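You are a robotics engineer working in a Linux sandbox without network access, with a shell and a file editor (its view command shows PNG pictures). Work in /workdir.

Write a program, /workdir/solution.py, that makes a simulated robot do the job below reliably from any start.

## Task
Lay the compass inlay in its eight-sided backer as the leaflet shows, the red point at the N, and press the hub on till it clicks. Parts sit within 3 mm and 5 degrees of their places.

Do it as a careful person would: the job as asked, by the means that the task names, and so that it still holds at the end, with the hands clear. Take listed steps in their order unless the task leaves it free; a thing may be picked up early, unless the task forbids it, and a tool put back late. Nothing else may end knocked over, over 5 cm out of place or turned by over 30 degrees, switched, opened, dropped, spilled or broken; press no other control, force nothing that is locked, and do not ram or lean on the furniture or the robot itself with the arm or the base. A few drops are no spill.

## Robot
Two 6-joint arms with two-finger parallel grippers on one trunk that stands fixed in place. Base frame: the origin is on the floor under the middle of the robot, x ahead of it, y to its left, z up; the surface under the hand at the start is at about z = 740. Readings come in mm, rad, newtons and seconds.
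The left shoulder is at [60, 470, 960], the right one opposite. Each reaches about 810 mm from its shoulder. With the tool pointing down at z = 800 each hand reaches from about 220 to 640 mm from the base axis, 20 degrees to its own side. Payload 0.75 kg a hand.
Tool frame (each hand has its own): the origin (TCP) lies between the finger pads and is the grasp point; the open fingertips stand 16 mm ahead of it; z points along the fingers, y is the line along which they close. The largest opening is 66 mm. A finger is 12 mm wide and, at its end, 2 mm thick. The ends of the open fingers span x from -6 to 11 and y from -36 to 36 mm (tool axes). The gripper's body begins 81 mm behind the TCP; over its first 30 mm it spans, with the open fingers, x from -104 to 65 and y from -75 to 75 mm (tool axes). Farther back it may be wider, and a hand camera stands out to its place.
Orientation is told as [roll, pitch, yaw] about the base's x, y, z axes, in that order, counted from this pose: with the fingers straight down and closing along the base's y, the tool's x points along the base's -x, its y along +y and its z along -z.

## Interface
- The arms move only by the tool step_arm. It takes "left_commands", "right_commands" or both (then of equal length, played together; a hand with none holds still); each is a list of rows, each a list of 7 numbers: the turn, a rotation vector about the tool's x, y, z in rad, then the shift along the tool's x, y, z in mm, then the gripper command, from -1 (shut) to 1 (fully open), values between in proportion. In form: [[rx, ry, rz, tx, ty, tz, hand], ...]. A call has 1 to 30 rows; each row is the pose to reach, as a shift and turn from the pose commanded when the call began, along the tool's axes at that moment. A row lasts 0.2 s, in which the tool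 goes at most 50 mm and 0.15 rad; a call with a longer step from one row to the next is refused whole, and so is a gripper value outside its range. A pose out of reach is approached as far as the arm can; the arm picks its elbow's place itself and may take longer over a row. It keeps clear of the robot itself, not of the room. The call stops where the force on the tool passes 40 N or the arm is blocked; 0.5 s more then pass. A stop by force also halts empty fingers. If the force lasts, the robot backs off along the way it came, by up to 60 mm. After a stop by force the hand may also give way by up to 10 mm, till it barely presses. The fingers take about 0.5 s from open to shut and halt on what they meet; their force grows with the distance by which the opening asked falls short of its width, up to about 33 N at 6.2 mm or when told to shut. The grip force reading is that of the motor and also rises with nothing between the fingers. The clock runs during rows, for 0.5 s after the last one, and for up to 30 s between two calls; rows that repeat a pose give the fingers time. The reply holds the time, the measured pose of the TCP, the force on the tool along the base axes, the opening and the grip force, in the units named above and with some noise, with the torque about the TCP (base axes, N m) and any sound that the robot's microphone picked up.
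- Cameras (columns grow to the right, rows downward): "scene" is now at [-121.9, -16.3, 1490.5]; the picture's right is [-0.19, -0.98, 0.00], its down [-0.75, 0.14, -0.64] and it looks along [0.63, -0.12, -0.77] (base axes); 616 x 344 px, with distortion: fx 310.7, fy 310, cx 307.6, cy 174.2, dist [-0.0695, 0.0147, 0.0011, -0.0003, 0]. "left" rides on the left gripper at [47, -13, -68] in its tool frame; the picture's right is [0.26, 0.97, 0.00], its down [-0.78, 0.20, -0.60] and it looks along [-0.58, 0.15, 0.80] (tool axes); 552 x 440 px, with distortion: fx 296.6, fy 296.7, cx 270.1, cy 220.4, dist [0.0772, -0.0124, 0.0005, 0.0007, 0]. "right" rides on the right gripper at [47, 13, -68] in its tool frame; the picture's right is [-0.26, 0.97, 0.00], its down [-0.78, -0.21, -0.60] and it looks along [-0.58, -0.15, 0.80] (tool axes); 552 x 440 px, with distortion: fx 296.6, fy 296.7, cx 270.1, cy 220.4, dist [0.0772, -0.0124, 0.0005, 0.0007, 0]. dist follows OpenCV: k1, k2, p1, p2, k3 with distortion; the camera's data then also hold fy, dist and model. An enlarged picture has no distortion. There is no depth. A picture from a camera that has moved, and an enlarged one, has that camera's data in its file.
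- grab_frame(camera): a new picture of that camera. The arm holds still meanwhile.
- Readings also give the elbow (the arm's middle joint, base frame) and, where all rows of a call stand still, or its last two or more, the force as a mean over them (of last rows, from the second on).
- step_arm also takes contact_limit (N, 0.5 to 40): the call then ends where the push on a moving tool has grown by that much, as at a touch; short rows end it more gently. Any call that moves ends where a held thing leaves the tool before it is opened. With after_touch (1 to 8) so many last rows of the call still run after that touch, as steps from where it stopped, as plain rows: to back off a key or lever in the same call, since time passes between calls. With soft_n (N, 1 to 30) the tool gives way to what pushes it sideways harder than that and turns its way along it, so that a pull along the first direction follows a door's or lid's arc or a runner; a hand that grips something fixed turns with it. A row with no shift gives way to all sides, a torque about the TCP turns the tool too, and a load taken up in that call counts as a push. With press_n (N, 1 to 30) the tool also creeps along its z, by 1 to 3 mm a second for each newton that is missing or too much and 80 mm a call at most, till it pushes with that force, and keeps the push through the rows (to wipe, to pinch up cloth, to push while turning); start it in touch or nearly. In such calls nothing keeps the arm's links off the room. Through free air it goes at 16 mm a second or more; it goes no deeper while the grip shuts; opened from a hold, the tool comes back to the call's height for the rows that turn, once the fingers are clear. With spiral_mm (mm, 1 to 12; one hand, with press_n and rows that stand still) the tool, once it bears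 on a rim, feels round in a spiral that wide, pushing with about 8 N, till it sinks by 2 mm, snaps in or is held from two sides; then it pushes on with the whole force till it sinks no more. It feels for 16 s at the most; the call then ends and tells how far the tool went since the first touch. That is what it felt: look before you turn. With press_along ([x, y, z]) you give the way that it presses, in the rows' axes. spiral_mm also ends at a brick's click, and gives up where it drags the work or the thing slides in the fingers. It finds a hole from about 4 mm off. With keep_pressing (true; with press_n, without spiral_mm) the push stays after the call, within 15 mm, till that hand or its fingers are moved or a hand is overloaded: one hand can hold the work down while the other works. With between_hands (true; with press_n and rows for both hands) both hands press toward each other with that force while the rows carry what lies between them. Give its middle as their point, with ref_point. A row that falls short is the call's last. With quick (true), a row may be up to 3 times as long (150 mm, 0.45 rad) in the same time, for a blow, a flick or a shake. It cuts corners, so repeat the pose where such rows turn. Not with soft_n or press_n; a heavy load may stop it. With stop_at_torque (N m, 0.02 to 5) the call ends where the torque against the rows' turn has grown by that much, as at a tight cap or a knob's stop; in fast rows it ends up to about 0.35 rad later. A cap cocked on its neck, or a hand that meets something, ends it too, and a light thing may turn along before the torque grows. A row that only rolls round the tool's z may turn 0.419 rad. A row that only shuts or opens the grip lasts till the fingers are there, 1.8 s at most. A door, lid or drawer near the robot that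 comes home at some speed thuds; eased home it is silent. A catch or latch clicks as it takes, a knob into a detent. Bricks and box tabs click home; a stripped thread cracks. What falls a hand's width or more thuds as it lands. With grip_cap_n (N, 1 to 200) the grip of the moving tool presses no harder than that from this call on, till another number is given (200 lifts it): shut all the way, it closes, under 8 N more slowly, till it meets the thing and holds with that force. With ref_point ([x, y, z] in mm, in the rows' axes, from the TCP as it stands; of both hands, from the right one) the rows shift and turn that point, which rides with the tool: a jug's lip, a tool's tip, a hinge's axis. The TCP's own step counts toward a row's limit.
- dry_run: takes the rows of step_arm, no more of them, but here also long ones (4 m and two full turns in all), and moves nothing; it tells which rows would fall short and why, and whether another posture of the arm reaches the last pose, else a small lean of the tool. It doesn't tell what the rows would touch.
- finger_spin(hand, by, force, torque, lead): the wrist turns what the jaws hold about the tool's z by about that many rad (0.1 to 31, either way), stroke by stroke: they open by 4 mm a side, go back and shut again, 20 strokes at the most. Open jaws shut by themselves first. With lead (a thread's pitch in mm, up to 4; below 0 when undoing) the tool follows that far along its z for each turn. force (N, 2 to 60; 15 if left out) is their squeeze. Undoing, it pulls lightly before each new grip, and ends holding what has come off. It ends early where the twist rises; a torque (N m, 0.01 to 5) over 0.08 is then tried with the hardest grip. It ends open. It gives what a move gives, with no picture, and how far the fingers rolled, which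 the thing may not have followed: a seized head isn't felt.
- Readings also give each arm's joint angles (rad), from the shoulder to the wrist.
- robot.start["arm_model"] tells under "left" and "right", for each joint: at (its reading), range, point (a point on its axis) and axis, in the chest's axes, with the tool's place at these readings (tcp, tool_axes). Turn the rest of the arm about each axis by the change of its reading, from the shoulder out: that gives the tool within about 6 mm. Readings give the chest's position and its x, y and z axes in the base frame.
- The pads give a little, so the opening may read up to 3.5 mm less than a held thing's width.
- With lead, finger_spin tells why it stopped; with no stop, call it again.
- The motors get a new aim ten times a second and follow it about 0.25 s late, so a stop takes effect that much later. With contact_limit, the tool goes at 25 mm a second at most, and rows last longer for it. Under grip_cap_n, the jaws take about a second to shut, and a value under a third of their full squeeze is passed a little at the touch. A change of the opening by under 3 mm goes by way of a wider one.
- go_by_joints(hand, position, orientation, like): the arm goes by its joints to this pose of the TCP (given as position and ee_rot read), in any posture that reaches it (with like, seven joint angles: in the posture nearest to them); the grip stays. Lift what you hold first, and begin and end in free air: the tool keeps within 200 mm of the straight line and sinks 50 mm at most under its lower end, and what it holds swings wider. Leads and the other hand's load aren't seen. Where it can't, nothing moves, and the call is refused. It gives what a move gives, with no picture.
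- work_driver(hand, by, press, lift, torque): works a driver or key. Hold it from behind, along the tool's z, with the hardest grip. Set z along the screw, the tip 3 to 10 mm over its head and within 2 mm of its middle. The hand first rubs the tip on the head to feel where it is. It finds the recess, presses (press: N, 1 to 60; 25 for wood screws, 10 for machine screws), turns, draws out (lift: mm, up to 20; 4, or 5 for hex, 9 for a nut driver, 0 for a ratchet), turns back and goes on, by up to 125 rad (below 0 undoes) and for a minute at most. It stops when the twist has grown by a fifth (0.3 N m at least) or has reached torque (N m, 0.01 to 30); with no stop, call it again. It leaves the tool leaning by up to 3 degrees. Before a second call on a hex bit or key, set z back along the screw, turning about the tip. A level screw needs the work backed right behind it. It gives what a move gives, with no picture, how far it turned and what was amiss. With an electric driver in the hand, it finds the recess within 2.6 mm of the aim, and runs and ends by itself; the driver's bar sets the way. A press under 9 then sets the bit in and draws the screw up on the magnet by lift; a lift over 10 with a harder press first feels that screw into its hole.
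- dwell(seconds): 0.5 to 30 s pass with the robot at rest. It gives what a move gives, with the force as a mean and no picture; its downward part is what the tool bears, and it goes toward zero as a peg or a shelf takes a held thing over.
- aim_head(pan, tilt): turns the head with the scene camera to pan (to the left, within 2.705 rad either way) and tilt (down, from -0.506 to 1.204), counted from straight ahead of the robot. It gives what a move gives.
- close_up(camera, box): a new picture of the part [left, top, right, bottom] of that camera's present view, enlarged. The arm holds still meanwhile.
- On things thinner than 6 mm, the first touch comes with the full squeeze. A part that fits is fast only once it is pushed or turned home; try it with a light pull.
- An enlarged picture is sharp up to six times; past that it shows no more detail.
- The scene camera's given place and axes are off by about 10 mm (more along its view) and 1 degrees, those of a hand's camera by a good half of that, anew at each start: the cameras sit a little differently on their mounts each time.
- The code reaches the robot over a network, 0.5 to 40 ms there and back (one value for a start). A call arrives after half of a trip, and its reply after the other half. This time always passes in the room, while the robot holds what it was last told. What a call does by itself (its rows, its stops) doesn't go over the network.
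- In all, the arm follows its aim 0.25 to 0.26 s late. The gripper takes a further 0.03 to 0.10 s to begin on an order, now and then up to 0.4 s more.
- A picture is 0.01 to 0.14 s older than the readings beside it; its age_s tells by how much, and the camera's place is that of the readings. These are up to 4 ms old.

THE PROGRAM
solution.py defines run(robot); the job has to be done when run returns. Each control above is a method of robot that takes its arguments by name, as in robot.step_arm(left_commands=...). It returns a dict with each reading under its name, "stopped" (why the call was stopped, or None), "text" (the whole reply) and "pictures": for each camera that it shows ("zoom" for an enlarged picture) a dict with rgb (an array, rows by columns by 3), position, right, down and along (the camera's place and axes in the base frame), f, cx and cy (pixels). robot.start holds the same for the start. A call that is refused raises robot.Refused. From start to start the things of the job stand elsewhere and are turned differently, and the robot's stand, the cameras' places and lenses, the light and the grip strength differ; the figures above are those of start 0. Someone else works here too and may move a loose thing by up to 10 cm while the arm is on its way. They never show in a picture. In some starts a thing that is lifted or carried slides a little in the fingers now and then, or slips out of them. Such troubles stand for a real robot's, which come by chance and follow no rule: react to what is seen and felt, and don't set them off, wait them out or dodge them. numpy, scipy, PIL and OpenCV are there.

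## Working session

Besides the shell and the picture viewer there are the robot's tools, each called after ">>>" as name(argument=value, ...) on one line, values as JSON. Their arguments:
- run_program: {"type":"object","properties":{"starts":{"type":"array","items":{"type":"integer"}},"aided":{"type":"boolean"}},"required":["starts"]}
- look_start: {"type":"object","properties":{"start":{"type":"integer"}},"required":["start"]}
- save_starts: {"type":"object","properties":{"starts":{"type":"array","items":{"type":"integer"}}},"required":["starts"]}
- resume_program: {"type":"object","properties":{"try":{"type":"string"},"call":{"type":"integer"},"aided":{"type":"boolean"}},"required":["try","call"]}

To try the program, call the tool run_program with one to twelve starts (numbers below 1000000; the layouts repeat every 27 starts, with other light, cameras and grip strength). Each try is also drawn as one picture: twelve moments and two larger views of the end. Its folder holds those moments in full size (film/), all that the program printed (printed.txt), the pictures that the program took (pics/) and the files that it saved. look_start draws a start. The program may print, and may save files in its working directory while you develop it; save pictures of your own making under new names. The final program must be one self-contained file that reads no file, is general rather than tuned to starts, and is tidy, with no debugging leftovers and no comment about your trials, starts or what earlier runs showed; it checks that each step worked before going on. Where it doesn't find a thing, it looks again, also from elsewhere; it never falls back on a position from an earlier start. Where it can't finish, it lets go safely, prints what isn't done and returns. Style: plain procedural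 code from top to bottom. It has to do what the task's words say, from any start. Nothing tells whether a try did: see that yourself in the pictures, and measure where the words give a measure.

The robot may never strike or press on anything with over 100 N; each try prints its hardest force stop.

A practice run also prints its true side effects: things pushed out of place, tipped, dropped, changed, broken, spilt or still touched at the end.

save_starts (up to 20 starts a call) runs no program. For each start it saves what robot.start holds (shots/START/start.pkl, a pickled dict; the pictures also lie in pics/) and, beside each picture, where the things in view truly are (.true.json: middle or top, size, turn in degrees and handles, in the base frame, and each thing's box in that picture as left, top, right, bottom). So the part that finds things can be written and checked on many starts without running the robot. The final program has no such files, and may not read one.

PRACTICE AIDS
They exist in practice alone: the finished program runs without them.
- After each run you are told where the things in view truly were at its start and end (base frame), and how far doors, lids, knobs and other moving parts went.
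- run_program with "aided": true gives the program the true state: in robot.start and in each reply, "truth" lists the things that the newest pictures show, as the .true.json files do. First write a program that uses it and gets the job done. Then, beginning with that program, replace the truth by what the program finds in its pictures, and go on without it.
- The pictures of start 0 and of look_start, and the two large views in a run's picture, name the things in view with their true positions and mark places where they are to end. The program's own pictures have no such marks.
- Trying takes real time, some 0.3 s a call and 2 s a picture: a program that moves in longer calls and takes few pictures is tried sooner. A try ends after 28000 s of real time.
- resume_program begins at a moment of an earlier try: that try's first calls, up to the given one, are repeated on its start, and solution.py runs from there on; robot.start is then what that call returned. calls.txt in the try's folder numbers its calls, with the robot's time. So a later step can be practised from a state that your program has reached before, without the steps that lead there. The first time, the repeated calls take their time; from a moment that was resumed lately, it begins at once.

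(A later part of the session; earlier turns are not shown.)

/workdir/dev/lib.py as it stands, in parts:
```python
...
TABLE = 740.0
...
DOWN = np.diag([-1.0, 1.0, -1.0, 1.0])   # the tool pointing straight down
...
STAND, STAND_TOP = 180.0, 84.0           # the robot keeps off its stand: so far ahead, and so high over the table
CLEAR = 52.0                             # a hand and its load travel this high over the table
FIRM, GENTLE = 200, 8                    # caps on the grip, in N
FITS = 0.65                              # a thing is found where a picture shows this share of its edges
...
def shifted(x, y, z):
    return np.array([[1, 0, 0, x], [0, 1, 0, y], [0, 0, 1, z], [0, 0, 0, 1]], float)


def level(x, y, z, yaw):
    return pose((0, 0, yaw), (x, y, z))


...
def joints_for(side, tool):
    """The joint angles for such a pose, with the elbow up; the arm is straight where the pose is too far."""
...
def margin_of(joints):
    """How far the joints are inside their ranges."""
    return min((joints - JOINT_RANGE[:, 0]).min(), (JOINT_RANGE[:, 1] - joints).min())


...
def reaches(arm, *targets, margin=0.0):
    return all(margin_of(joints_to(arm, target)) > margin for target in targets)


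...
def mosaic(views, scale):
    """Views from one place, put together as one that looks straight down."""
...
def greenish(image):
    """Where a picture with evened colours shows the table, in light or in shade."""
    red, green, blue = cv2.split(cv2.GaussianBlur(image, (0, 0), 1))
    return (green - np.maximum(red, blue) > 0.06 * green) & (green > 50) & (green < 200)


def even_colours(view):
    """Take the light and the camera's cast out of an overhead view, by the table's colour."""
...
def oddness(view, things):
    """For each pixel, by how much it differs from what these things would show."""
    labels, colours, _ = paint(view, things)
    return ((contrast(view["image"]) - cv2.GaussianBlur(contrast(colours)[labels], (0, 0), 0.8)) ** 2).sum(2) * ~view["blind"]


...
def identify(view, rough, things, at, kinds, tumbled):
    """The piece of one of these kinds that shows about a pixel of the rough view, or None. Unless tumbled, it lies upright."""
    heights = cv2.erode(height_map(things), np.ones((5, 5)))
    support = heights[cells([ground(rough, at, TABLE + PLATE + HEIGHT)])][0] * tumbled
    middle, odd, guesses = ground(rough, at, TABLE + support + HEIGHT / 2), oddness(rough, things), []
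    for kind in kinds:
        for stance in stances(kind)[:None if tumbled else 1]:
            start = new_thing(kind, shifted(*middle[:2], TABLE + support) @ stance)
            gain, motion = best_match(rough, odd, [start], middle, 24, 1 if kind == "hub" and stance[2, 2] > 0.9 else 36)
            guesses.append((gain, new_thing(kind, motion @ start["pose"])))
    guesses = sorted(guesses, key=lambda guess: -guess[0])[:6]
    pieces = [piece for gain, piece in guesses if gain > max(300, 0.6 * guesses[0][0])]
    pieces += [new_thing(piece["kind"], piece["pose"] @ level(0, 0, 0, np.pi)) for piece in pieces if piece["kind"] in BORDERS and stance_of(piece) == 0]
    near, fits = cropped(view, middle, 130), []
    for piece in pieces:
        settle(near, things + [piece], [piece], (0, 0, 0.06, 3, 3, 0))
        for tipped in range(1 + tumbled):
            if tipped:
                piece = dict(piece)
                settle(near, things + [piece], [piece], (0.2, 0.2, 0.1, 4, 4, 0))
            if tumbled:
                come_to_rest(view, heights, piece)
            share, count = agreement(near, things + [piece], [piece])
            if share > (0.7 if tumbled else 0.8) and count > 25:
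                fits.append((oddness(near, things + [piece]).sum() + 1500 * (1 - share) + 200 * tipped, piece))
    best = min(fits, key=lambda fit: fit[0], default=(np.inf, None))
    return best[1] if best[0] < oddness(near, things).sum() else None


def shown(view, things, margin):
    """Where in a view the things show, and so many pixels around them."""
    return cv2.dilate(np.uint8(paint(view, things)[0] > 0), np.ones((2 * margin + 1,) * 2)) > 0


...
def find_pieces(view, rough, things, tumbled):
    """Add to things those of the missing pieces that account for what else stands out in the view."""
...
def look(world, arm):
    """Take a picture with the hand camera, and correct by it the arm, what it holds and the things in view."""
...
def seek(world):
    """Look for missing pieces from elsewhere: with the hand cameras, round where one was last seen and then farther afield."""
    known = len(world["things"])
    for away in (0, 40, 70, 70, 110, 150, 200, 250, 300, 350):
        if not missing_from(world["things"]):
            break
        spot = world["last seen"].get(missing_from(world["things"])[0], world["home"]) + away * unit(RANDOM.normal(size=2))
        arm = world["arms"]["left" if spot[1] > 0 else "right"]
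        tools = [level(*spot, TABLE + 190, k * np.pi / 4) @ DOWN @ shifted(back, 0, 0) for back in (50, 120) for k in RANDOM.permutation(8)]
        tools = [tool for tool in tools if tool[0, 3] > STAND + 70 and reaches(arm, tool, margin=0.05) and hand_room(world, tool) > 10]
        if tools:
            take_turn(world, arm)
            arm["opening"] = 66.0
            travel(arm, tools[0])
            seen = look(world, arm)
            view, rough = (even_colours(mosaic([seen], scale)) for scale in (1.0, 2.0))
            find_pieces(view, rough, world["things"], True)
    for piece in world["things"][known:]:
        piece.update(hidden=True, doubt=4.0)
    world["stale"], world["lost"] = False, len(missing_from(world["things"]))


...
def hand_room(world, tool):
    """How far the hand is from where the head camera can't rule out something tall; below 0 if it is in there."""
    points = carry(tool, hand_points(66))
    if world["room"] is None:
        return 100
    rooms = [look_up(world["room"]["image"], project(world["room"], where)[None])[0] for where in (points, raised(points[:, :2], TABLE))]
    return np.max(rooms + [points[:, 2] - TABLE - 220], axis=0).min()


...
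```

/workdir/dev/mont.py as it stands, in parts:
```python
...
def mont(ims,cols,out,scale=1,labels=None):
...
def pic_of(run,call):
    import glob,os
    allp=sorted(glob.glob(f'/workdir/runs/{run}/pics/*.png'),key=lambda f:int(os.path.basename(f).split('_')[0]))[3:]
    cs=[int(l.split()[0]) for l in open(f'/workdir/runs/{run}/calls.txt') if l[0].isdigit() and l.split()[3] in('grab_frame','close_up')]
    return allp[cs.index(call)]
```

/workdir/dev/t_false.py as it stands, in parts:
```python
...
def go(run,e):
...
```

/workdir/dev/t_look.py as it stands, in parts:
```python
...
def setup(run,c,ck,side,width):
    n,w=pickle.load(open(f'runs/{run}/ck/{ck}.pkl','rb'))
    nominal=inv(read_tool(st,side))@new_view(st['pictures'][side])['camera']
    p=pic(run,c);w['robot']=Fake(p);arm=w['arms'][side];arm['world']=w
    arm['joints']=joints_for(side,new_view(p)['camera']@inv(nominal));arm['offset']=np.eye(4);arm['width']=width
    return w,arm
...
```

```bash
cd /workdir && cat > dev/t_false2.py <<'P'
from t_false import *
from t_look import setup
for c in (268,289,319,338,361):
  for rep in range(2):
    w,arm=setup('041_start59',c,3,'left',66.)
    for t in w['things']: t.setdefault('misses',0)
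    w['things']=[t for t in w['things'] if not(t['kind']=='long' and t['place'] is None)]
    print(c,flush=True)
    seen=look(w,arm)
    view,rough=(even_colours(mosaic([seen],s)) for s in(1.,2.))
    find_pieces(view,rough,w['things'],True)
P
python3 dev/t_false2.py; sed -n 1,12p runs/033_start13/log.txt >/dev/null; python3 - <<'P'
import sys;sys.path.insert(0,'/workdir/dev')
import os;os.chdir('/workdir')
from t_false import *
import traceback
try: go('033_start13',597)
except Exception: print(traceback.format_exc()[-600:])
P
```

```text
268
    long 2 [509. 615. 752.] share 0.78 ring 0.46 in 3.4 before 11.5 ratio 0.29
268
    long 2 [509. 615. 752.] share 0.77 ring 0.46 in 3.4 before 11.5 ratio 0.29
289
    long 2 [543. 616. 752.] share 0.71 ring 0.20 in 3.0 before 11.3 ratio 0.26
289
    long 2 [545. 617. 752.] share 0.86 ring 0.24 in 3.0 before 11.4 ratio 0.26
319
    long 3 [433. 483. 762.] share 0.76 ring 0.93 in 3.7 before 9.1 ratio 0.40
319
    long 3 [436. 485. 775.] share 0.77 ring 0.87 in 3.2 before 8.7 ratio 0.37
338
    long 2 [457. 437. 770.] share 0.70 ring 0.42 in 3.3 before 7.2 ratio 0.47
338
    long 3 [444. 461. 781.] share 0.73 ring 0.36 in 3.9 before 12.6 ratio 0.31
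361
    long 2 [459. 438. 770.] share 0.88 ring 0.39 in 3.3 before 7.9 ratio 0.42
361
    long 2 [459. 438. 770.] share 0.86 ring 0.39 in 3.7 before 8.0 ratio 0.47
033_start13 597
 line 24, in <lambda>
    w['robot']=R();lib.head_views=lambda r:views_at(run,e)
                                           ~~~~~~~~^^^^^^^
  File "/workdir/dev/t_seated.py", line 14, in views_at
    return [new_view(pic(run,c)) for c in range(k,end+1)]
                     ~~~^^^^^^^
  File "/workdir/dev/t_seated.py", line 9, in pic
    f=pic_of(run,call);d=json.load(open(f[:-4]+'.json'));d['rgb']=np.array(Image.open(f).convert('RGB'));return d
  File "/workdir/dev/mont.py", line 19, in pic_of
    return allp[cs.index(call)]
           ~~~~^^^^^^^^^^^^^^^^
IndexError: list index out of range
```

```bash
cd /workdir && python3 - <<'P'
import sys;sys.path.insert(0,'dev');from sub import *
sub('d_survey.py',
('''    return best[1] if best[0] < oddness(near, things).sum() else None
''','''    return best[1] if best[0] < oddness(near, things).sum() and (not tumbled or stands_alone(rough, things, best[1])) else None


def stands_alone(view, things, piece):
    """Whether a piece accounts for the spot where it shows, and isn't just a part of something else."""
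    inside, around = shown(view, [piece], 0), shown(view, [piece], 9) & ~shown(view, [piece], 3) & ~view["blind"]
    return (oddness(view, things + [piece])[inside].sum() < 0.35 * oddness(view, things)[inside].sum()
            and (greenish(view["image"]) | shown(view, things, 1))[around].sum() > 0.65 * around.sum())
'''))
sub('f_world.py',
('''level(*spot, TABLE + 190, k * np.pi / 4) @ DOWN @ shifted(back, 0, 0) for back in (50, 120)''','''level(*spot, TABLE + TALL + 30, k * np.pi / 4) @ DOWN @ shifted(back, 0, 0) for back in (90, 170)'''),
(''' and reaches(arm, tool, margin=0.05) and hand_room(world, tool) > 10]''',''' and reaches(arm, tool, margin=0.05)]'''),
('''points[:, 2] - TABLE - 220]''','''points[:, 2] - TABLE - TALL]'''))
sub('a_geometry.py',('''FIRM, GENTLE''','''TALL = 220.0                             # other things on the table are taken to be so high
FIRM, GENTLE'''))
P
sh dev/mk.sh main0; python3 - <<'P'
import sys;sys.path.insert(0,'/workdir/dev')
from lib import *
# reach of seek poses
for spot in [(300,100),(450,0),(600,0),(700,0),(750,350),(600,500),(350,450),(400,250),(700,200)]:
    tools=[level(*spot,TABLE+TALL+30,k*np.pi/4)@DOWN@shifted(b,0,0) for b in(90,170) for k in range(8)]
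    print(spot,sum(t[0,3]>STAND+70 and margin_of(joints_for('left',t))>0.05 for t in tools),end='; ')
    tools=[level(*spot,TABLE+190,k*np.pi/4)@DOWN@shifted(b,0,0) for b in(50,120) for k in range(8)]
    print(sum(t[0,3]>STAND+70 and margin_of(joints_for('left',t))>0.05 for t in tools))
P
```

```text
(300, 100) 6; 10
(450, 0) 5; 4
(600, 0) 1; 0
(700, 0) 0; 0
(750, 350) 1; 0
(600, 500) 7; 10
(350, 450) 11; 13
(400, 250) 12; 14
(700, 200) 2; 0
```

>>> run_program(starts=[86,113,68,66,64,65,69,70])

```text
start 86: the program ran to its end; ended at 1624 s after 632 calls; force stops 0; side effects: none; picture: runs/043_start86/film.png
truly, at the start (base frame, mm): north point middle [577.0, 169.0, 751.0], turned -84.0 degrees; long point middle [668.0, 238.0, 751.0], turned -113.0 degrees; long point middle [599.0, 371.0, 751.0], turned 58.0 degrees; long point middle [750.0, 358.0, 751.0], turned 171.0 degrees; short point middle [422.0, 141.0, 751.0], turned -95.0 degrees; short point middle [414.0, 218.0, 751.0], turned -86.0 degrees; short point middle [438.0, 295.0, 751.0], turned -79.0 degrees; short point middle [400.0, 368.0, 751.0], turned 61.0 degrees; brown border piece middle [468.0, -257.0, 751.0], turned 10.0 degrees; orange border piece middle [689.0, -351.0, 751.0], turned 14.0 degrees; brown border piece middle [472.0, -395.0, 751.0], turned 1.0 degrees; orange border piece middle [647.0, -532.0, 751.0], turned -174.0 degrees; brown border piece middle [416.0, -324.0, 751.0], turned -6.0 degrees; orange border piece middle [741.0, -250.0, 751.0], turned -3.0 degrees; brown border piece middle [640.0, -445.0, 751.0], turned -26.0 degrees; orange border piece middle [499.0, -478.0, 751.0], turned -2.0 degrees
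truly, at the end (base frame, mm): north point middle [644.0, -27.0, 763.0], turned -89.0 degrees; long point middle [511.0, -29.0, 763.0], turned 91.0 degrees; long point middle [576.0, 40.0, 763.0], turned 1.0 degrees; long point middle [580.0, -94.0, 763.0], turned -179.0 degrees; short point middle [618.0, -66.0, 763.0], turned -134.0 degrees; short point middle [538.0, 11.0, 763.0], turned 46.0 degrees; short point middle [540.0, -68.0, 763.0], turned 136.0 degrees; short point middle [617.0, 13.0, 763.0], turned -44.0 degrees; brown border piece middle [712.0, -23.0, 763.0], turned -89.0 degrees; orange border piece middle [481.0, 65.0, 763.0], turned 46.0 degrees; brown border piece middle [444.0, -30.0, 763.0], turned 91.0 degrees; orange border piece middle [676.0, -119.0, 763.0], turned -134.0 degrees; brown border piece middle [575.0, 106.0, 763.0], turned 1.0 degrees; orange border piece middle [670.0, 70.0, 763.0], turned -44.0 degrees; brown border piece middle [580.0, -162.0, 763.0], turned -179.0 degrees; orange border piece middle [485.0, -124.0, 763.0], turned 136.0 degrees
The inlay is laid and the hub has clicked on; the backer stands 27 mm from where it stood.

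start 113: the program ran to its end; ended at 1700 s after 661 calls; force stops 0; side effects: none; picture: runs/043_start113/film.png
truly, at the start (base frame, mm): north point middle [577.0, 169.0, 751.0], turned -84.0 degrees; long point middle [668.0, 238.0, 751.0], turned -113.0 degrees; long point middle [599.0, 371.0, 751.0], turned 58.0 degrees; long point middle [750.0, 358.0, 751.0], turned 171.0 degrees; short point middle [422.0, 141.0, 751.0], turned -95.0 degrees; short point middle [414.0, 218.0, 751.0], turned -86.0 degrees; short point middle [438.0, 295.0, 751.0], turned -79.0 degrees; short point middle [400.0, 368.0, 751.0], turned 61.0 degrees; brown border piece middle [468.0, -257.0, 751.0], turned 10.0 degrees; orange border piece middle [689.0, -351.0, 751.0], turned 14.0 degrees; brown border piece middle [472.0, -395.0, 751.0], turned 1.0 degrees; orange border piece middle [647.0, -532.0, 751.0], turned -174.0 degrees; brown border piece middle [416.0, -324.0, 751.0], turned -6.0 degrees; orange border piece middle [741.0, -250.0, 751.0], turned -3.0 degrees; brown border piece middle [640.0, -445.0, 751.0], turned -26.0 degrees; orange border piece middle [499.0, -478.0, 751.0], turned -2.0 degrees
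truly, at the end (base frame, mm): north point middle [642.0, -33.0, 763.0], turned -90.0 degrees; long point middle [508.0, -33.0, 763.0], turned 90.0 degrees; long point middle [575.0, 35.0, 763.0], turned 0.0 degrees; long point middle [576.0, -99.0, 763.0], turned -180.0 degrees; short point middle [536.0, -72.0, 763.0], turned 135.0 degrees; short point middle [614.0, -71.0, 763.0], turned -135.0 degrees; short point middle [536.0, 7.0, 763.0], turned 45.0 degrees; short point middle [615.0, 7.0, 763.0], turned -45.0 degrees; brown border piece middle [709.0, -31.0, 763.0], turned -90.0 degrees; orange border piece middle [481.0, 62.0, 763.0], turned 45.0 degrees; brown border piece middle [441.0, -32.0, 763.0], turned 90.0 degrees; orange border piece middle [671.0, -126.0, 763.0], turned -135.0 degrees; brown border piece middle [575.0, 101.0, 763.0], turned 0.0 degrees; orange border piece middle [669.0, 63.0, 763.0], turned -45.0 degrees; brown border piece middle [574.0, -166.0, 763.0], turned -180.0 degrees; orange border piece middle [480.0, -126.0, 763.0], turned 135.0 degrees
The inlay is laid and the hub has clicked on; the backer stands 22 mm from where it stood.

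start 68: the program ran to its end; ended at 1514 s after 630 calls; force stops 0; side effects: none; picture: runs/043_start68/film.png
truly, at the start (base frame, mm): north point middle [577.0, 207.0, 751.0], turned -90.0 degrees; long point middle [721.0, 246.0, 751.0], turned -83.0 degrees; long point middle [709.0, 362.0, 751.0], turned -106.0 degrees; long point middle [626.0, 498.0, 751.0], turned -124.0 degrees; short point middle [410.0, 230.0, 751.0], turned 156.0 degrees; short point middle [545.0, 256.0, 751.0], turned -84.0 degrees; short point middle [585.0, 350.0, 751.0], turned 41.0 degrees; short point middle [406.0, 421.0, 751.0], turned 56.0 degrees; brown border piece middle [321.0, 17.0, 751.0], turned 79.0 degrees; orange border piece middle [662.0, -280.0, 751.0], turned 176.0 degrees; brown border piece middle [361.0, -346.0, 751.0], turned 3.0 degrees; orange border piece middle [751.0, -421.0, 751.0], turned 5.0 degrees; brown border piece middle [398.0, -235.0, 751.0], turned 22.0 degrees; orange border piece middle [649.0, -218.0, 751.0], turned 7.0 degrees; brown border piece middle [584.0, -343.0, 751.0], turned -7.0 degrees; orange border piece middle [554.0, -417.0, 751.0], turned -13.0 degrees
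truly, at the end (base frame, mm): north point middle [624.0, 4.0, 763.0], turned -90.0 degrees; long point middle [558.0, -62.0, 763.0], turned -180.0 degrees; long point middle [490.0, 4.0, 763.0], turned 90.0 degrees; long point middle [557.0, 71.0, 763.0], turned 0.0 degrees; short point middle [518.0, -36.0, 763.0], turned 135.0 degrees; short point middle [597.0, -35.0, 763.0], turned -135.0 degrees; short point middle [518.0, 43.0, 763.0], turned 45.0 degrees; short point middle [597.0, 44.0, 763.0], turned -45.0 degrees; brown border piece middle [691.0, 6.0, 763.0], turned -90.0 degrees; orange border piece middle [462.0, 98.0, 763.0], turned 45.0 degrees; brown border piece middle [424.0, 4.0, 763.0], turned 90.0 degrees; orange border piece middle [654.0, -89.0, 763.0], turned -135.0 degrees; brown border piece middle [556.0, 138.0, 763.0], turned 0.0 degrees; orange border piece middle [651.0, 100.0, 763.0], turned -45.0 degrees; brown border piece middle [557.0, -130.0, 763.0], turned -180.0 degrees; orange border piece middle [463.0, -90.0, 763.0], turned 135.0 degrees
The inlay is laid and the hub has clicked on; the backer stands 6 mm from where it stood.

start 66: the program ran to its end; ended at 1783 s after 762 calls; force stops 0; side effects: none; picture: runs/043_start66/film.png
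truly, at the start (base frame, mm): north point middle [609.0, 265.0, 751.0], turned -88.0 degrees; long point middle [731.0, 345.0, 751.0], turned -74.0 degrees; long point middle [637.0, 391.0, 751.0], turned 163.0 degrees; long point middle [744.0, 528.0, 751.0], turned -136.0 degrees; short point middle [453.0, 292.0, 751.0], turned 74.0 degrees; short point middle [547.0, 330.0, 751.0], turned -93.0 degrees; short point middle [414.0, 363.0, 751.0], turned -121.0 degrees; short point middle [629.0, 491.0, 751.0], turned 175.0 degrees; brown border piece middle [518.0, -178.0, 751.0], turned 2.0 degrees; orange border piece middle [390.0, -307.0, 751.0], turned 59.0 degrees; brown border piece middle [564.0, -297.0, 751.0], turned -1.0 degrees; orange border piece middle [755.0, -399.0, 751.0], turned 173.0 degrees; brown border piece middle [538.0, -230.0, 751.0], turned 1.0 degrees; orange border piece middle [693.0, -195.0, 751.0], turned -140.0 degrees; brown border piece middle [719.0, -332.0, 751.0], turned -174.0 degrees; orange border piece middle [351.0, -72.0, 751.0], turned 98.0 degrees
truly, at the end (base frame, mm): north point middle [677.0, 62.0, 763.0], turned -88.0 degrees; long point middle [543.0, 57.0, 763.0], turned 92.0 degrees; long point middle [608.0, 127.0, 763.0], turned 2.0 degrees; long point middle [614.0, -7.0, 763.0], turned -178.0 degrees; short point middle [649.0, 100.0, 763.0], turned -43.0 degrees; short point middle [570.0, 97.0, 763.0], turned 47.0 degrees; short point middle [573.0, 18.0, 763.0], turned 137.0 degrees; short point middle [651.0, 22.0, 763.0], turned -133.0 degrees; brown border piece middle [744.0, 66.0, 763.0], turned -88.0 degrees; orange border piece middle [512.0, 150.0, 763.0], turned -133.0 degrees;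 brown border piece middle [477.0, 55.0, 763.0], turned -88.0 degrees; orange border piece middle [709.0, -31.0, 763.0], turned -133.0 degrees; brown border piece middle [605.0, 193.0, 763.0], turned 2.0 degrees; orange border piece middle [519.0, -38.0, 763.0], turned 137.0 degrees; brown border piece middle [615.0, -74.0, 763.0], turned -178.0 degrees; orange border piece middle [701.0, 158.0, 763.0], turned -43.0 degrees
Trouble: the short piece isn't where it was
Trouble: stopped in row 15 (left hand): the held thing left the tool
Trouble: stopped in row 1 (right hand): the held thing left the tool
Trouble: stopped in row 7 (left hand): the held thing left the tool
The inlay is laid and the hub has clicked on; the backer stands 9 mm from where it stood.

start 64: the program ran to its end; ended at 1530 s after 619 calls; force stops 0; side effects: none; picture: runs/043_start64/film.png
truly, at the start (base frame, mm): north point middle [624.0, 266.0, 751.0], turned -87.0 degrees; long point middle [629.0, 330.0, 751.0], turned -93.0 degrees; long point middle [624.0, 396.0, 751.0], turned -87.0 degrees; long point middle [625.0, 546.0, 751.0], turned 111.0 degrees; short point middle [469.0, 249.0, 751.0], turned 119.0 degrees; short point middle [498.0, 325.0, 751.0], turned -88.0 degrees; short point middle [493.0, 385.0, 751.0], turned -92.0 degrees; short point middle [518.0, 483.0, 751.0], turned -163.0 degrees; brown border piece middle [503.0, -239.0, 751.0], turned 127.0 degrees; orange border piece middle [632.0, -229.0, 751.0], turned -1.0 degrees; brown border piece middle [675.0, -434.0, 751.0], turned -160.0 degrees; orange border piece middle [632.0, -361.0, 751.0], turned -1.0 degrees; brown border piece middle [367.0, -257.0, 751.0], turned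 164.0 degrees; orange border piece middle [492.0, -341.0, 751.0], turned -3.0 degrees; brown border piece middle [632.0, -295.0, 751.0], turned 1.0 degrees; orange border piece middle [417.0, -402.0, 751.0], turned 11.0 degrees
truly, at the end (base frame, mm): north point middle [626.0, 59.0, 763.0], turned -88.0 degrees; long point middle [493.0, 54.0, 763.0], turned 92.0 degrees; long point middle [557.0, 124.0, 763.0], turned 2.0 degrees; long point middle [563.0, -9.0, 763.0], turned -178.0 degrees; short point middle [598.0, 98.0, 763.0], turned -43.0 degrees; short point middle [522.0, 16.0, 763.0], turned 137.0 degrees; short point middle [519.0, 95.0, 763.0], turned 47.0 degrees; short point middle [600.0, 20.0, 763.0], turned -133.0 degrees; brown border piece middle [554.0, 191.0, 763.0], turned 2.0 degrees; orange border piece middle [650.0, 155.0, 763.0], turned -43.0 degrees; brown border piece middle [564.0, -77.0, 763.0], turned -178.0 degrees; orange border piece middle [658.0, -34.0, 763.0], turned -133.0 degrees; brown border piece middle [694.0, 63.0, 763.0], turned -88.0 degrees; orange border piece middle [462.0, 148.0, 763.0], turned 47.0 degrees; brown border piece middle [426.0, 53.0, 763.0], turned 92.0 degrees; orange border piece middle [468.0, -40.0, 763.0], turned 137.0 degrees
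Trouble: stopped in row 29 (right hand): the held thing left the tool
Trouble: stopped in row 7 (right hand): the held thing left the tool
The inlay is laid and the hub has clicked on; the backer stands 7 mm from where it stood.

start 65: the program ran to its end; ended at 1438 s after 562 calls; force stops 0; side effects: none; picture: runs/043_start65/film.png
truly, at the start (base frame, mm): north point middle [604.0, 205.0, 751.0], turned -104.0 degrees; long point middle [624.0, 284.0, 751.0], turned -91.0 degrees; long point middle [742.0, 403.0, 751.0], turned 129.0 degrees; long point middle [558.0, 449.0, 751.0], turned 102.0 degrees; short point middle [496.0, 224.0, 751.0], turned -79.0 degrees; short point middle [498.0, 275.0, 751.0], turned -88.0 degrees; short point middle [615.0, 361.0, 751.0], turned -122.0 degrees; short point middle [459.0, 389.0, 751.0], turned 157.0 degrees; brown border piece middle [318.0, 48.0, 751.0], turned 123.0 degrees; orange border piece middle [674.0, -274.0, 751.0], turned -11.0 degrees; brown border piece middle [320.0, -228.0, 751.0], turned 150.0 degrees; orange border piece middle [615.0, -469.0, 751.0], turned 22.0 degrees; brown border piece middle [469.0, -277.0, 751.0], turned 141.0 degrees; orange border piece middle [667.0, -207.0, 751.0], turned 176.0 degrees; brown border piece middle [668.0, -354.0, 751.0], turned -3.0 degrees; orange border piece middle [394.0, -397.0, 751.0], turned 4.0 degrees
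truly, at the end (base frame, mm): north point middle [627.0, 7.0, 763.0], turned -89.0 degrees; long point middle [493.0, 7.0, 763.0], turned 90.0 degrees; long point middle [561.0, -59.0, 763.0], turned -180.0 degrees; long point middle [560.0, 75.0, 763.0], turned 0.0 degrees; short point middle [599.0, 47.0, 763.0], turned -45.0 degrees; short point middle [520.0, 46.0, 763.0], turned 45.0 degrees; short point middle [599.0, -31.0, 763.0], turned -135.0 degrees; short point middle [521.0, -32.0, 763.0], turned 135.0 degrees; brown border piece middle [694.0, 10.0, 763.0], turned -89.0 degrees; orange border piece middle [466.0, -87.0, 763.0], turned 135.0 degrees; brown border piece middle [559.0, 141.0, 763.0], turned 1.0 degrees; orange border piece middle [657.0, -86.0, 763.0], turned -135.0 degrees; brown border piece middle [427.0, 7.0, 763.0], turned 90.0 degrees; orange border piece middle [653.0, 103.0, 763.0], turned -44.0 degrees; brown border piece middle [560.0, -127.0, 763.0], turned -180.0 degrees; orange border piece middle [465.0, 101.0, 763.0], turned 46.0 degrees
The inlay is laid and the hub has clicked on; the backer stands 7 mm from where it stood.

start 69: the program ran to its end; ended at 1526 s after 629 calls; force stops 0; side effects: none; picture: runs/043_start69/film.png
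truly, at the start (base frame, mm): north point middle [633.0, 211.0, 751.0], turned -114.0 degrees; long point middle [650.0, 286.0, 751.0], turned -97.0 degrees; long point middle [662.0, 347.0, 751.0], turned -85.0 degrees; long point middle [609.0, 509.0, 751.0], turned -97.0 degrees; short point middle [426.0, 222.0, 751.0], turned 103.0 degrees; short point middle [422.0, 278.0, 751.0], turned -85.0 degrees; short point middle [437.0, 351.0, 751.0], turned -69.0 degrees; short point middle [482.0, 442.0, 751.0], turned 65.0 degrees; brown border piece middle [301.0, -23.0, 751.0], turned -109.0 degrees; orange border piece middle [562.0, -277.0, 751.0], turned 10.0 degrees; brown border piece middle [399.0, -424.0, 751.0], turned 133.0 degrees; orange border piece middle [625.0, -415.0, 751.0], turned -13.0 degrees; brown border piece middle [441.0, -288.0, 751.0], turned -66.0 degrees; orange border piece middle [572.0, -201.0, 751.0], turned 7.0 degrees; brown border piece middle [648.0, -339.0, 751.0], turned 3.0 degrees; orange border piece middle [299.0, -169.0, 751.0], turned -105.0 degrees
truly, at the end (base frame, mm): north point middle [627.0, 6.0, 763.0], turned -89.0 degrees; long point middle [562.0, -61.0, 763.0], turned -179.0 degrees; long point middle [493.0, 4.0, 763.0], turned 91.0 degrees; long point middle [559.0, 73.0, 763.0], turned 1.0 degrees; short point middle [522.0, -35.0, 763.0], turned 136.0 degrees; short point middle [599.0, 46.0, 763.0], turned -44.0 degrees; short point middle [520.0, 44.0, 763.0], turned 46.0 degrees; short point middle [600.0, -33.0, 763.0], turned -134.0 degrees; brown border piece middle [694.0, 10.0, 763.0], turned -89.0 degrees; orange border piece middle [467.0, -90.0, 763.0], turned 136.0 degrees; brown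 border piece middle [427.0, 3.0, 763.0], turned 91.0 degrees; orange border piece middle [658.0, -87.0, 763.0], turned -134.0 degrees; brown border piece middle [557.0, 139.0, 763.0], turned 1.0 degrees; orange border piece middle [464.0, 98.0, 763.0], turned 46.0 degrees; brown border piece middle [562.0, -128.0, 763.0], turned -179.0 degrees; orange border piece middle [652.0, 103.0, 763.0], turned -44.0 degrees
Trouble: stopped in row 7 (left hand): the held thing left the tool
Trouble: stopped in row 7 (right hand): the held thing left the tool
The inlay is laid and the hub has clicked on; the backer stands 6 mm from where it stood.

start 70: the program ran to its end; ended at 1448 s after 598 calls; force stops 0; side effects: none; picture: runs/043_start70/film.png
truly, at the start (base frame, mm): north point middle [670.0, 210.0, 751.0], turned 67.0 degrees; long point middle [639.0, 275.0, 751.0], turned -90.0 degrees; long point middle [598.0, 360.0, 751.0], turned -50.0 degrees; long point middle [738.0, 422.0, 751.0], turned -4.0 degrees; short point middle [540.0, 227.0, 751.0], turned -94.0 degrees; short point middle [433.0, 225.0, 751.0], turned -99.0 degrees; short point middle [376.0, 307.0, 751.0], turned -96.0 degrees; short point middle [441.0, 427.0, 751.0], turned 101.0 degrees; brown border piece middle [460.0, -218.0, 751.0], turned 6.0 degrees; orange border piece middle [665.0, -301.0, 751.0], turned 167.0 degrees; brown border piece middle [531.0, -322.0, 751.0], turned 99.0 degrees; orange border piece middle [625.0, -409.0, 751.0], turned 100.0 degrees; brown border piece middle [320.0, 39.0, 751.0], turned -121.0 degrees; orange border piece middle [610.0, -215.0, 751.0], turned 0.0 degrees; brown border piece middle [424.0, -472.0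, 751.0], turned 12.0 degrees; orange border piece middle [358.0, -366.0, 751.0], turned -122.0 degrees
truly, at the end (base frame, mm): north point middle [628.0, 9.0, 763.0], turned -88.0 degrees; long point middle [494.0, 5.0, 763.0], turned 92.0 degrees; long point middle [560.0, 75.0, 763.0], turned 2.0 degrees; long point middle [564.0, -59.0, 763.0], turned -178.0 degrees; short point middle [523.0, -33.0, 763.0], turned 137.0 degrees; short point middle [602.0, -30.0, 763.0], turned -133.0 degrees; short point middle [600.0, 48.0, 763.0], turned -43.0 degrees; short point middle [521.0, 45.0, 763.0], turned 47.0 degrees; brown border piece middle [557.0, 141.0, 763.0], turned 2.0 degrees; orange border piece middle [469.0, -89.0, 763.0], turned 137.0 degrees; brown border piece middle [428.0, 4.0, 763.0], turned 91.0 degrees; orange border piece middle [660.0, -84.0, 763.0], turned -133.0 degrees; brown border piece middle [695.0, 12.0, 763.0], turned -88.0 degrees; orange border piece middle [653.0, 105.0, 763.0], turned -43.0 degrees; brown border piece middle [564.0, -127.0, 763.0], turned -178.0 degrees; orange border piece middle [464.0, 99.0, 763.0], turned 47.0 degrees
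Trouble: the hub piece isn't where it was
The inlay is laid and the hub has clicked on; the backer stands 7 mm from where it stood.
```

View /workdir/runs/043_start66/film.png

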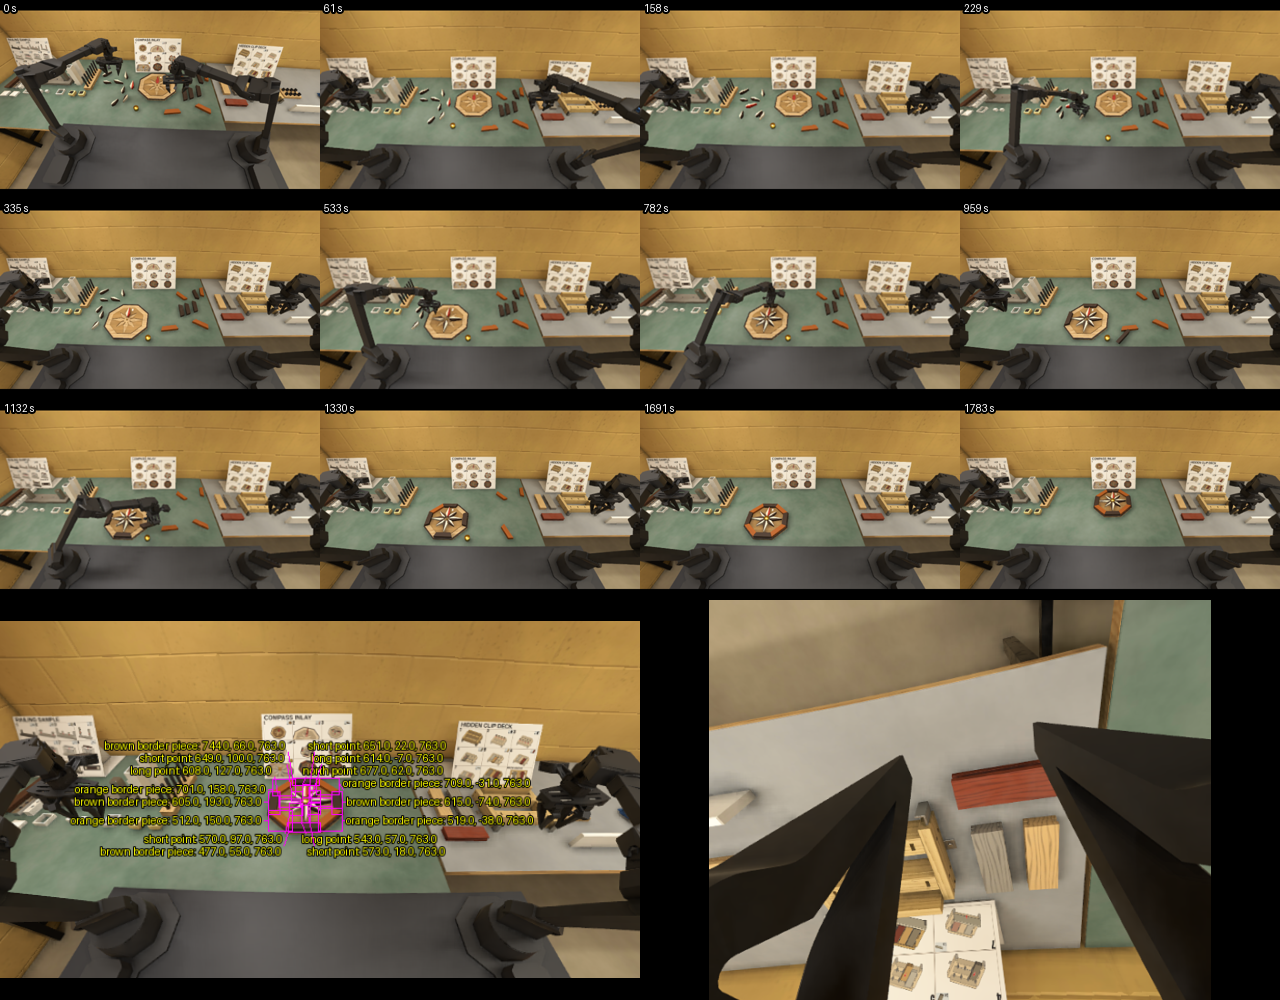

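```bash
cd /workdir && grep -n -E "TROUBLE|strays \[\(|straighten" -A2 runs/043_start66/log.txt | grep -v "  look" | cut -c1-190 | head -60; ls runs/043_start66 runs/043_start66/film; grep -h straighten -A12 runs/043_start{86,113,68}/log.txt | grep -E "straighten|pick|  w " | cut -c1-150
```

```text
31:[61] !! TROUBLE RuntimeError("the short piece isn't where it was")
32-[74] survey 18 backer [620  43   0   0] missing [] strays [] 164s
33-[74] pick l short [488 312   0 -34] lean [0. 0.] at [19.   0.   9.6] open 20.0
--
232:[405] !! TROUBLE RuntimeError('stopped in row 15 (left hand): the held thing left the tool; the commanded pose is now the measured one')
233:[418] survey 18 backer [428 238   0  -1] missing [] strays [('brown', 1, array([286, -31,   0, 139]), 0)] 867s
234-[418] pick l brown [ 279  -39   16 -131] lean [0. 0.] at [ 0.1  0.  10.8] open 44.0
--
302:[524] !! TROUBLE RuntimeError('stopped in row 1 (right hand): the held thing left the tool; the commanded pose is now the measured one')
303-[537] survey 17 backer [428 238   0  -1] missing ['orange'] strays [] 1089s
--
331:[584] !! TROUBLE RuntimeError('stopped in row 7 (left hand): the held thing left the tool; the commanded pose is now the measured one')
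332-[598] survey 18 backer [428 238   0  -1] missing [] strays [] 1226s
333-[598] pick l orange [318  12   0 -69] lean [-0. -0.] at [ 0.   0.  11.6] open 54.0
runs/043_start66:
calls.txt
ck
dbg
film
film.png
log.txt
pics
printed.txt
solution.py

runs/043_start66/film:
00_0s.png
01_61s.png
02_158s.png
03_229s.png
04_335s.png
05_533s.png
06_782s.png
07_959s.png
08_1132s.png
09_1330s.png
10_1691s.png
11_1783s.png
[207] straighten l long [749 337   0 -99] lean [-42.   -8.9] at [ 3.   0.  11.6] open 66.0
[227] pick l long [ 762  338    0 -148] lean [35.   9.8] at [28.   0.   8.9] open 35.0
[233]   w 11.8 of 13.4
[198] straighten l long [765 345   0 -99] lean [35.  14.7] at [-8.   0.  15.4] open 66.0
[217] straighten l long [ 761  340    0 -123] lean [35.   9.8] at [-8.   0.  11.3] open 63.0
[238] pick l long [ 756  339    0 -146] lean [35.   9.8] at [3.  0.  9.8] open 46.0
[244]   w 23.2 of 23.9
[159] straighten l long [626 505   0 -34] lean [28.   5.3] at [-8.   0.   8.5] open 63.0
[179] pick l long [623 506   0 -59] lean [14.   5.8] at [28.   0.   7.6] open 35.0
[185]   w 11.9 of 13.4
```

```bash
cd /workdir && grep -n -E "checkpoint|pick |TROUBLE|seek" runs/043_start66/log.txt | sed -n '/checkpoint 9/,$p' | cut -c1-110 | head -50; ls /workdir/*.png /workdir/dev/*.png /tmp/*.png 2>/dev/null | head -30; cat dev/mont.py | head -40
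```

```text
197:[348] == checkpoint 9 721s
198:[348] pick r brown [ 543 -237    0   91] lean [-0. -0.] at [0.  0.  9.6] open 54.0
207:[362] pick l brown [278 -41   0   0] lean [-0.  0.] at [ -0.  -15.   11.6] open 54.0
217:[381] == checkpoint 10 793s
218:[381] pick r brown [ 569 -305    0   89] lean [-0. -0.] at [0.  0.  9.6] open 54.0
227:[395] pick l brown [278 -43   0   0] lean [0. 0.] at [ -0.  -15.   11.6] open 54.0
232:[405] !! TROUBLE RuntimeError('stopped in row 15 (left hand): the held thing left the tool; the commanded 
234:[418] pick l brown [ 279  -39   16 -131] lean [0. 0.] at [ 0.1  0.  10.8] open 44.0
243:[443] pick l brown [331 441   0 112] lean [ 0. -0.] at [ -0.  -15.   11.6] open 54.0
253:[457] == checkpoint 11 944s
254:[457] pick r brown [ 724 -340    0  -85] lean [-28.  -0.] at [0.  0.  7.2] open 54.0
263:[471] pick l brown [281 -41   0 180] lean [0. 0.] at [ -0.  -15.   11.6] open 54.0
273:[490] == checkpoint 12 1010s
274:[490] pick l orange [ 359  -78    0 -173] lean [ 7. -0.] at [0. 0. 9.] open 54.0
282:[501] pick l orange [320  14   0 112] lean [-0. -0.] at [ 0.   0.  11.6] open 54.0
292:[514] == checkpoint 13 1053s
293:[514] pick r orange [ 395 -313    0  149] lean [ 0. -0.] at [0.  0.  9.6] open 54.0
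302:[524] !! TROUBLE RuntimeError('stopped in row 1 (right hand): the held thing left the tool; the commanded 
305:[540] seek []
306:[540] pick r orange [ 344 -287   16  -29] lean [-0. -0.] at [-0.1  0.  10.8] open 44.0
318:[564] pick r orange [ 328 -195    0  -67] lean [-0.  0.] at [0.  0.  9.6] open 54.0
327:[575] pick l orange [320   0   0 -67] lean [0. 0.] at [ 0.   0.  11.6] open 54.0
331:[584] !! TROUBLE RuntimeError('stopped in row 7 (left hand): the held thing left the tool; the commanded p
333:[598] pick l orange [318  12   0 -69] lean [-0. -0.] at [ 0.   0.  11.6] open 54.0
343:[613] == checkpoint 14 1258s
344:[613] pick r orange [ 698 -203    0  -50] lean [35.  0.] at [0.  0.  6.6] open 54.0
353:[628] pick l orange [309 -12   0  67] lean [0. 0.] at [ 0.   0.  11.6] open 54.0
363:[644] == checkpoint 15 1320s
364:[644] pick r orange [ 759 -407    0  -97] lean [35.  0.] at [0.  0.  6.6] open 54.0
373:[659] pick l orange [307 -12   0  68] lean [0. 0.] at [ 0.   0.  11.6] open 54.0
383:[675] == checkpoint 16 1385s
385:[686] pick l hub [278  74   0  -3] lean [-0. -0.] at [ 0.   0.  21.5] open 59.0
397:[701] == checkpoint 17 1421s
/tmp/h_021_start0_180.png
/tmp/h_021_start0_232.png
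/tmp/h_021_start0_287.png
/tmp/h_021_start0_422.png
/tmp/h_021_start0_488.png
/tmp/h_021_start0_520.png
/tmp/h_021_start0_552.png
/tmp/h_021_start0_586.png
/tmp/h_021_start0_612.png
/tmp/h_021_start2_220.png
/tmp/h_021_start2_278.png
/tmp/h_021_start2_338.png
/tmp/h_021_start2_439.png
/tmp/h_021_start2_473.png
/tmp/h_021_start2_514.png
/tmp/h_021_start2_546.png
/tmp/h_021_start3_242.png
/tmp/h_021_start3_296.png
/tmp/h_021_start3_372.png
/tmp/h_021_start3_476.png
/tmp/h_021_start3_511.png
/tmp/h_021_start3_546.png
/tmp/h_021_start3_581.png
/tmp/h_021_start3_626.png
/tmp/h_021_start5_182.png
/tmp/h_021_start6_173.png
/tmp/h_021_start6_226.png
/tmp/h_021_start6_269.png
/tmp/h_021_start6_405.png
/tmp/h_021_start6_449.png
import sys,cv2,numpy as np,glob
def mont(ims,cols,out,scale=1,labels=None):
    H=max(i.shape[0] for i in ims);W=max(i.shape[1] for i in ims)
    rows=-(-len(ims)//cols)
    M=np.zeros((rows*H,cols*W,3),np.uint8)
    for k,i in enumerate(ims):
        y,x=k//cols*H,k%cols*W
        M[y:y+i.shape[0],x:x+i.shape[1]]=i
        if labels: cv2.putText(M,str(labels[k]),(x+3,y+14),0,0.5,(0,255,255),1)
    if scale!=1: M=cv2.resize(M,None,fx=scale,fy=scale,interpolation=cv2.INTER_CUBIC if scale>1 else cv2.INTER_AREA)
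    cv2.imwrite(out,M)
if __name__=='__main__':
    cols=int(sys.argv[1]);scale=float(sys.argv[2]);fs=sys.argv[3:]
    mont([cv2.imread(f) for f in fs],cols,'/workdir/pics/a.png',scale,[f.split('/')[-1] for f in fs])
def pic_of(run,call):
    import glob,os
    allp=sorted(glob.glob(f'/workdir/runs/{run}/pics/*.png'),key=lambda f:int(os.path.basename(f).split('_')[0]))[3:]
    cs=[int(l.split()[0]) for l in open(f'/workdir/runs/{run}/calls.txt') if l[0].isdigit() and l.split()[3] in('grab_frame','close_up')]
    return allp[cs.index(call)]
```

```bash
cd /workdir && python3 - <<'P'
import sys;sys.path.insert(0,'dev')
from mont import *
import re
L=[int(f[-8:-4]) for f in sorted(glob.glob('runs/043_start66/dbg/*.jpg')) if '_s' not in f]
print([c for c in L if 395<c<460 or 560<c<615])
cs=[397,445,457,514,600,613]
cs=[min(L,key=lambda x:abs(x-c)) for c in cs]
mont([cv2.imread(pic_of('043_start66',c)) for c in cs],3,'pics/a.png',1,cs)
P
```

```text
[]Traceback (most recent call last):
  File "<stdin>", line 7, in <module>
ValueError: min() iterable argument is empty
```

View /workdir/pics/a.png

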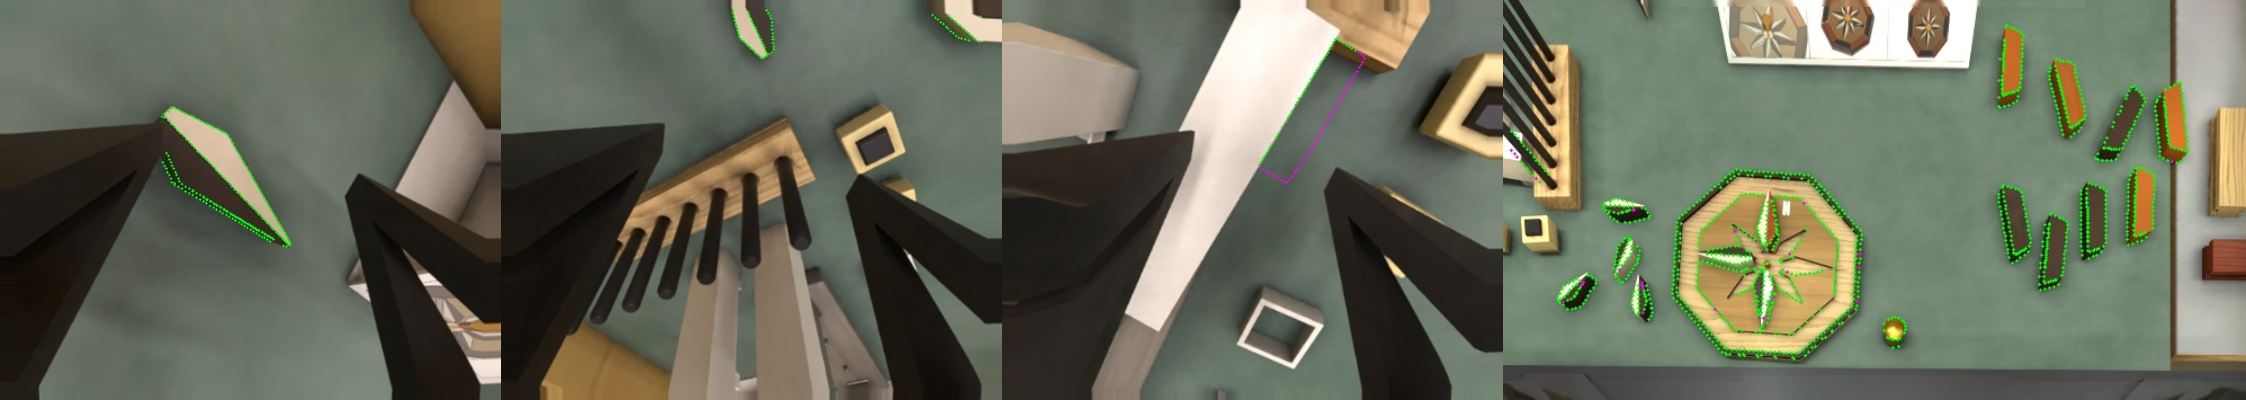

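```bash
cd /workdir && python3 - <<'P'
import sys;sys.path.insert(0,'dev')
from mont import *
import re,os
L=[int(f[-8:-4]) for f in sorted(glob.glob('runs/043_start66/dbg/*.jpg')) if not f.endswith('_s.jpg')]
cs=[397,445,457,503,600,613]
cs=[min(L,key=lambda x:abs(x-c)) for c in cs]
mont([cv2.imread(pic_of('043_start66',c)) for c in cs],3,'pics/a.png',0.9,cs)
P
```

```text
(no output)
```

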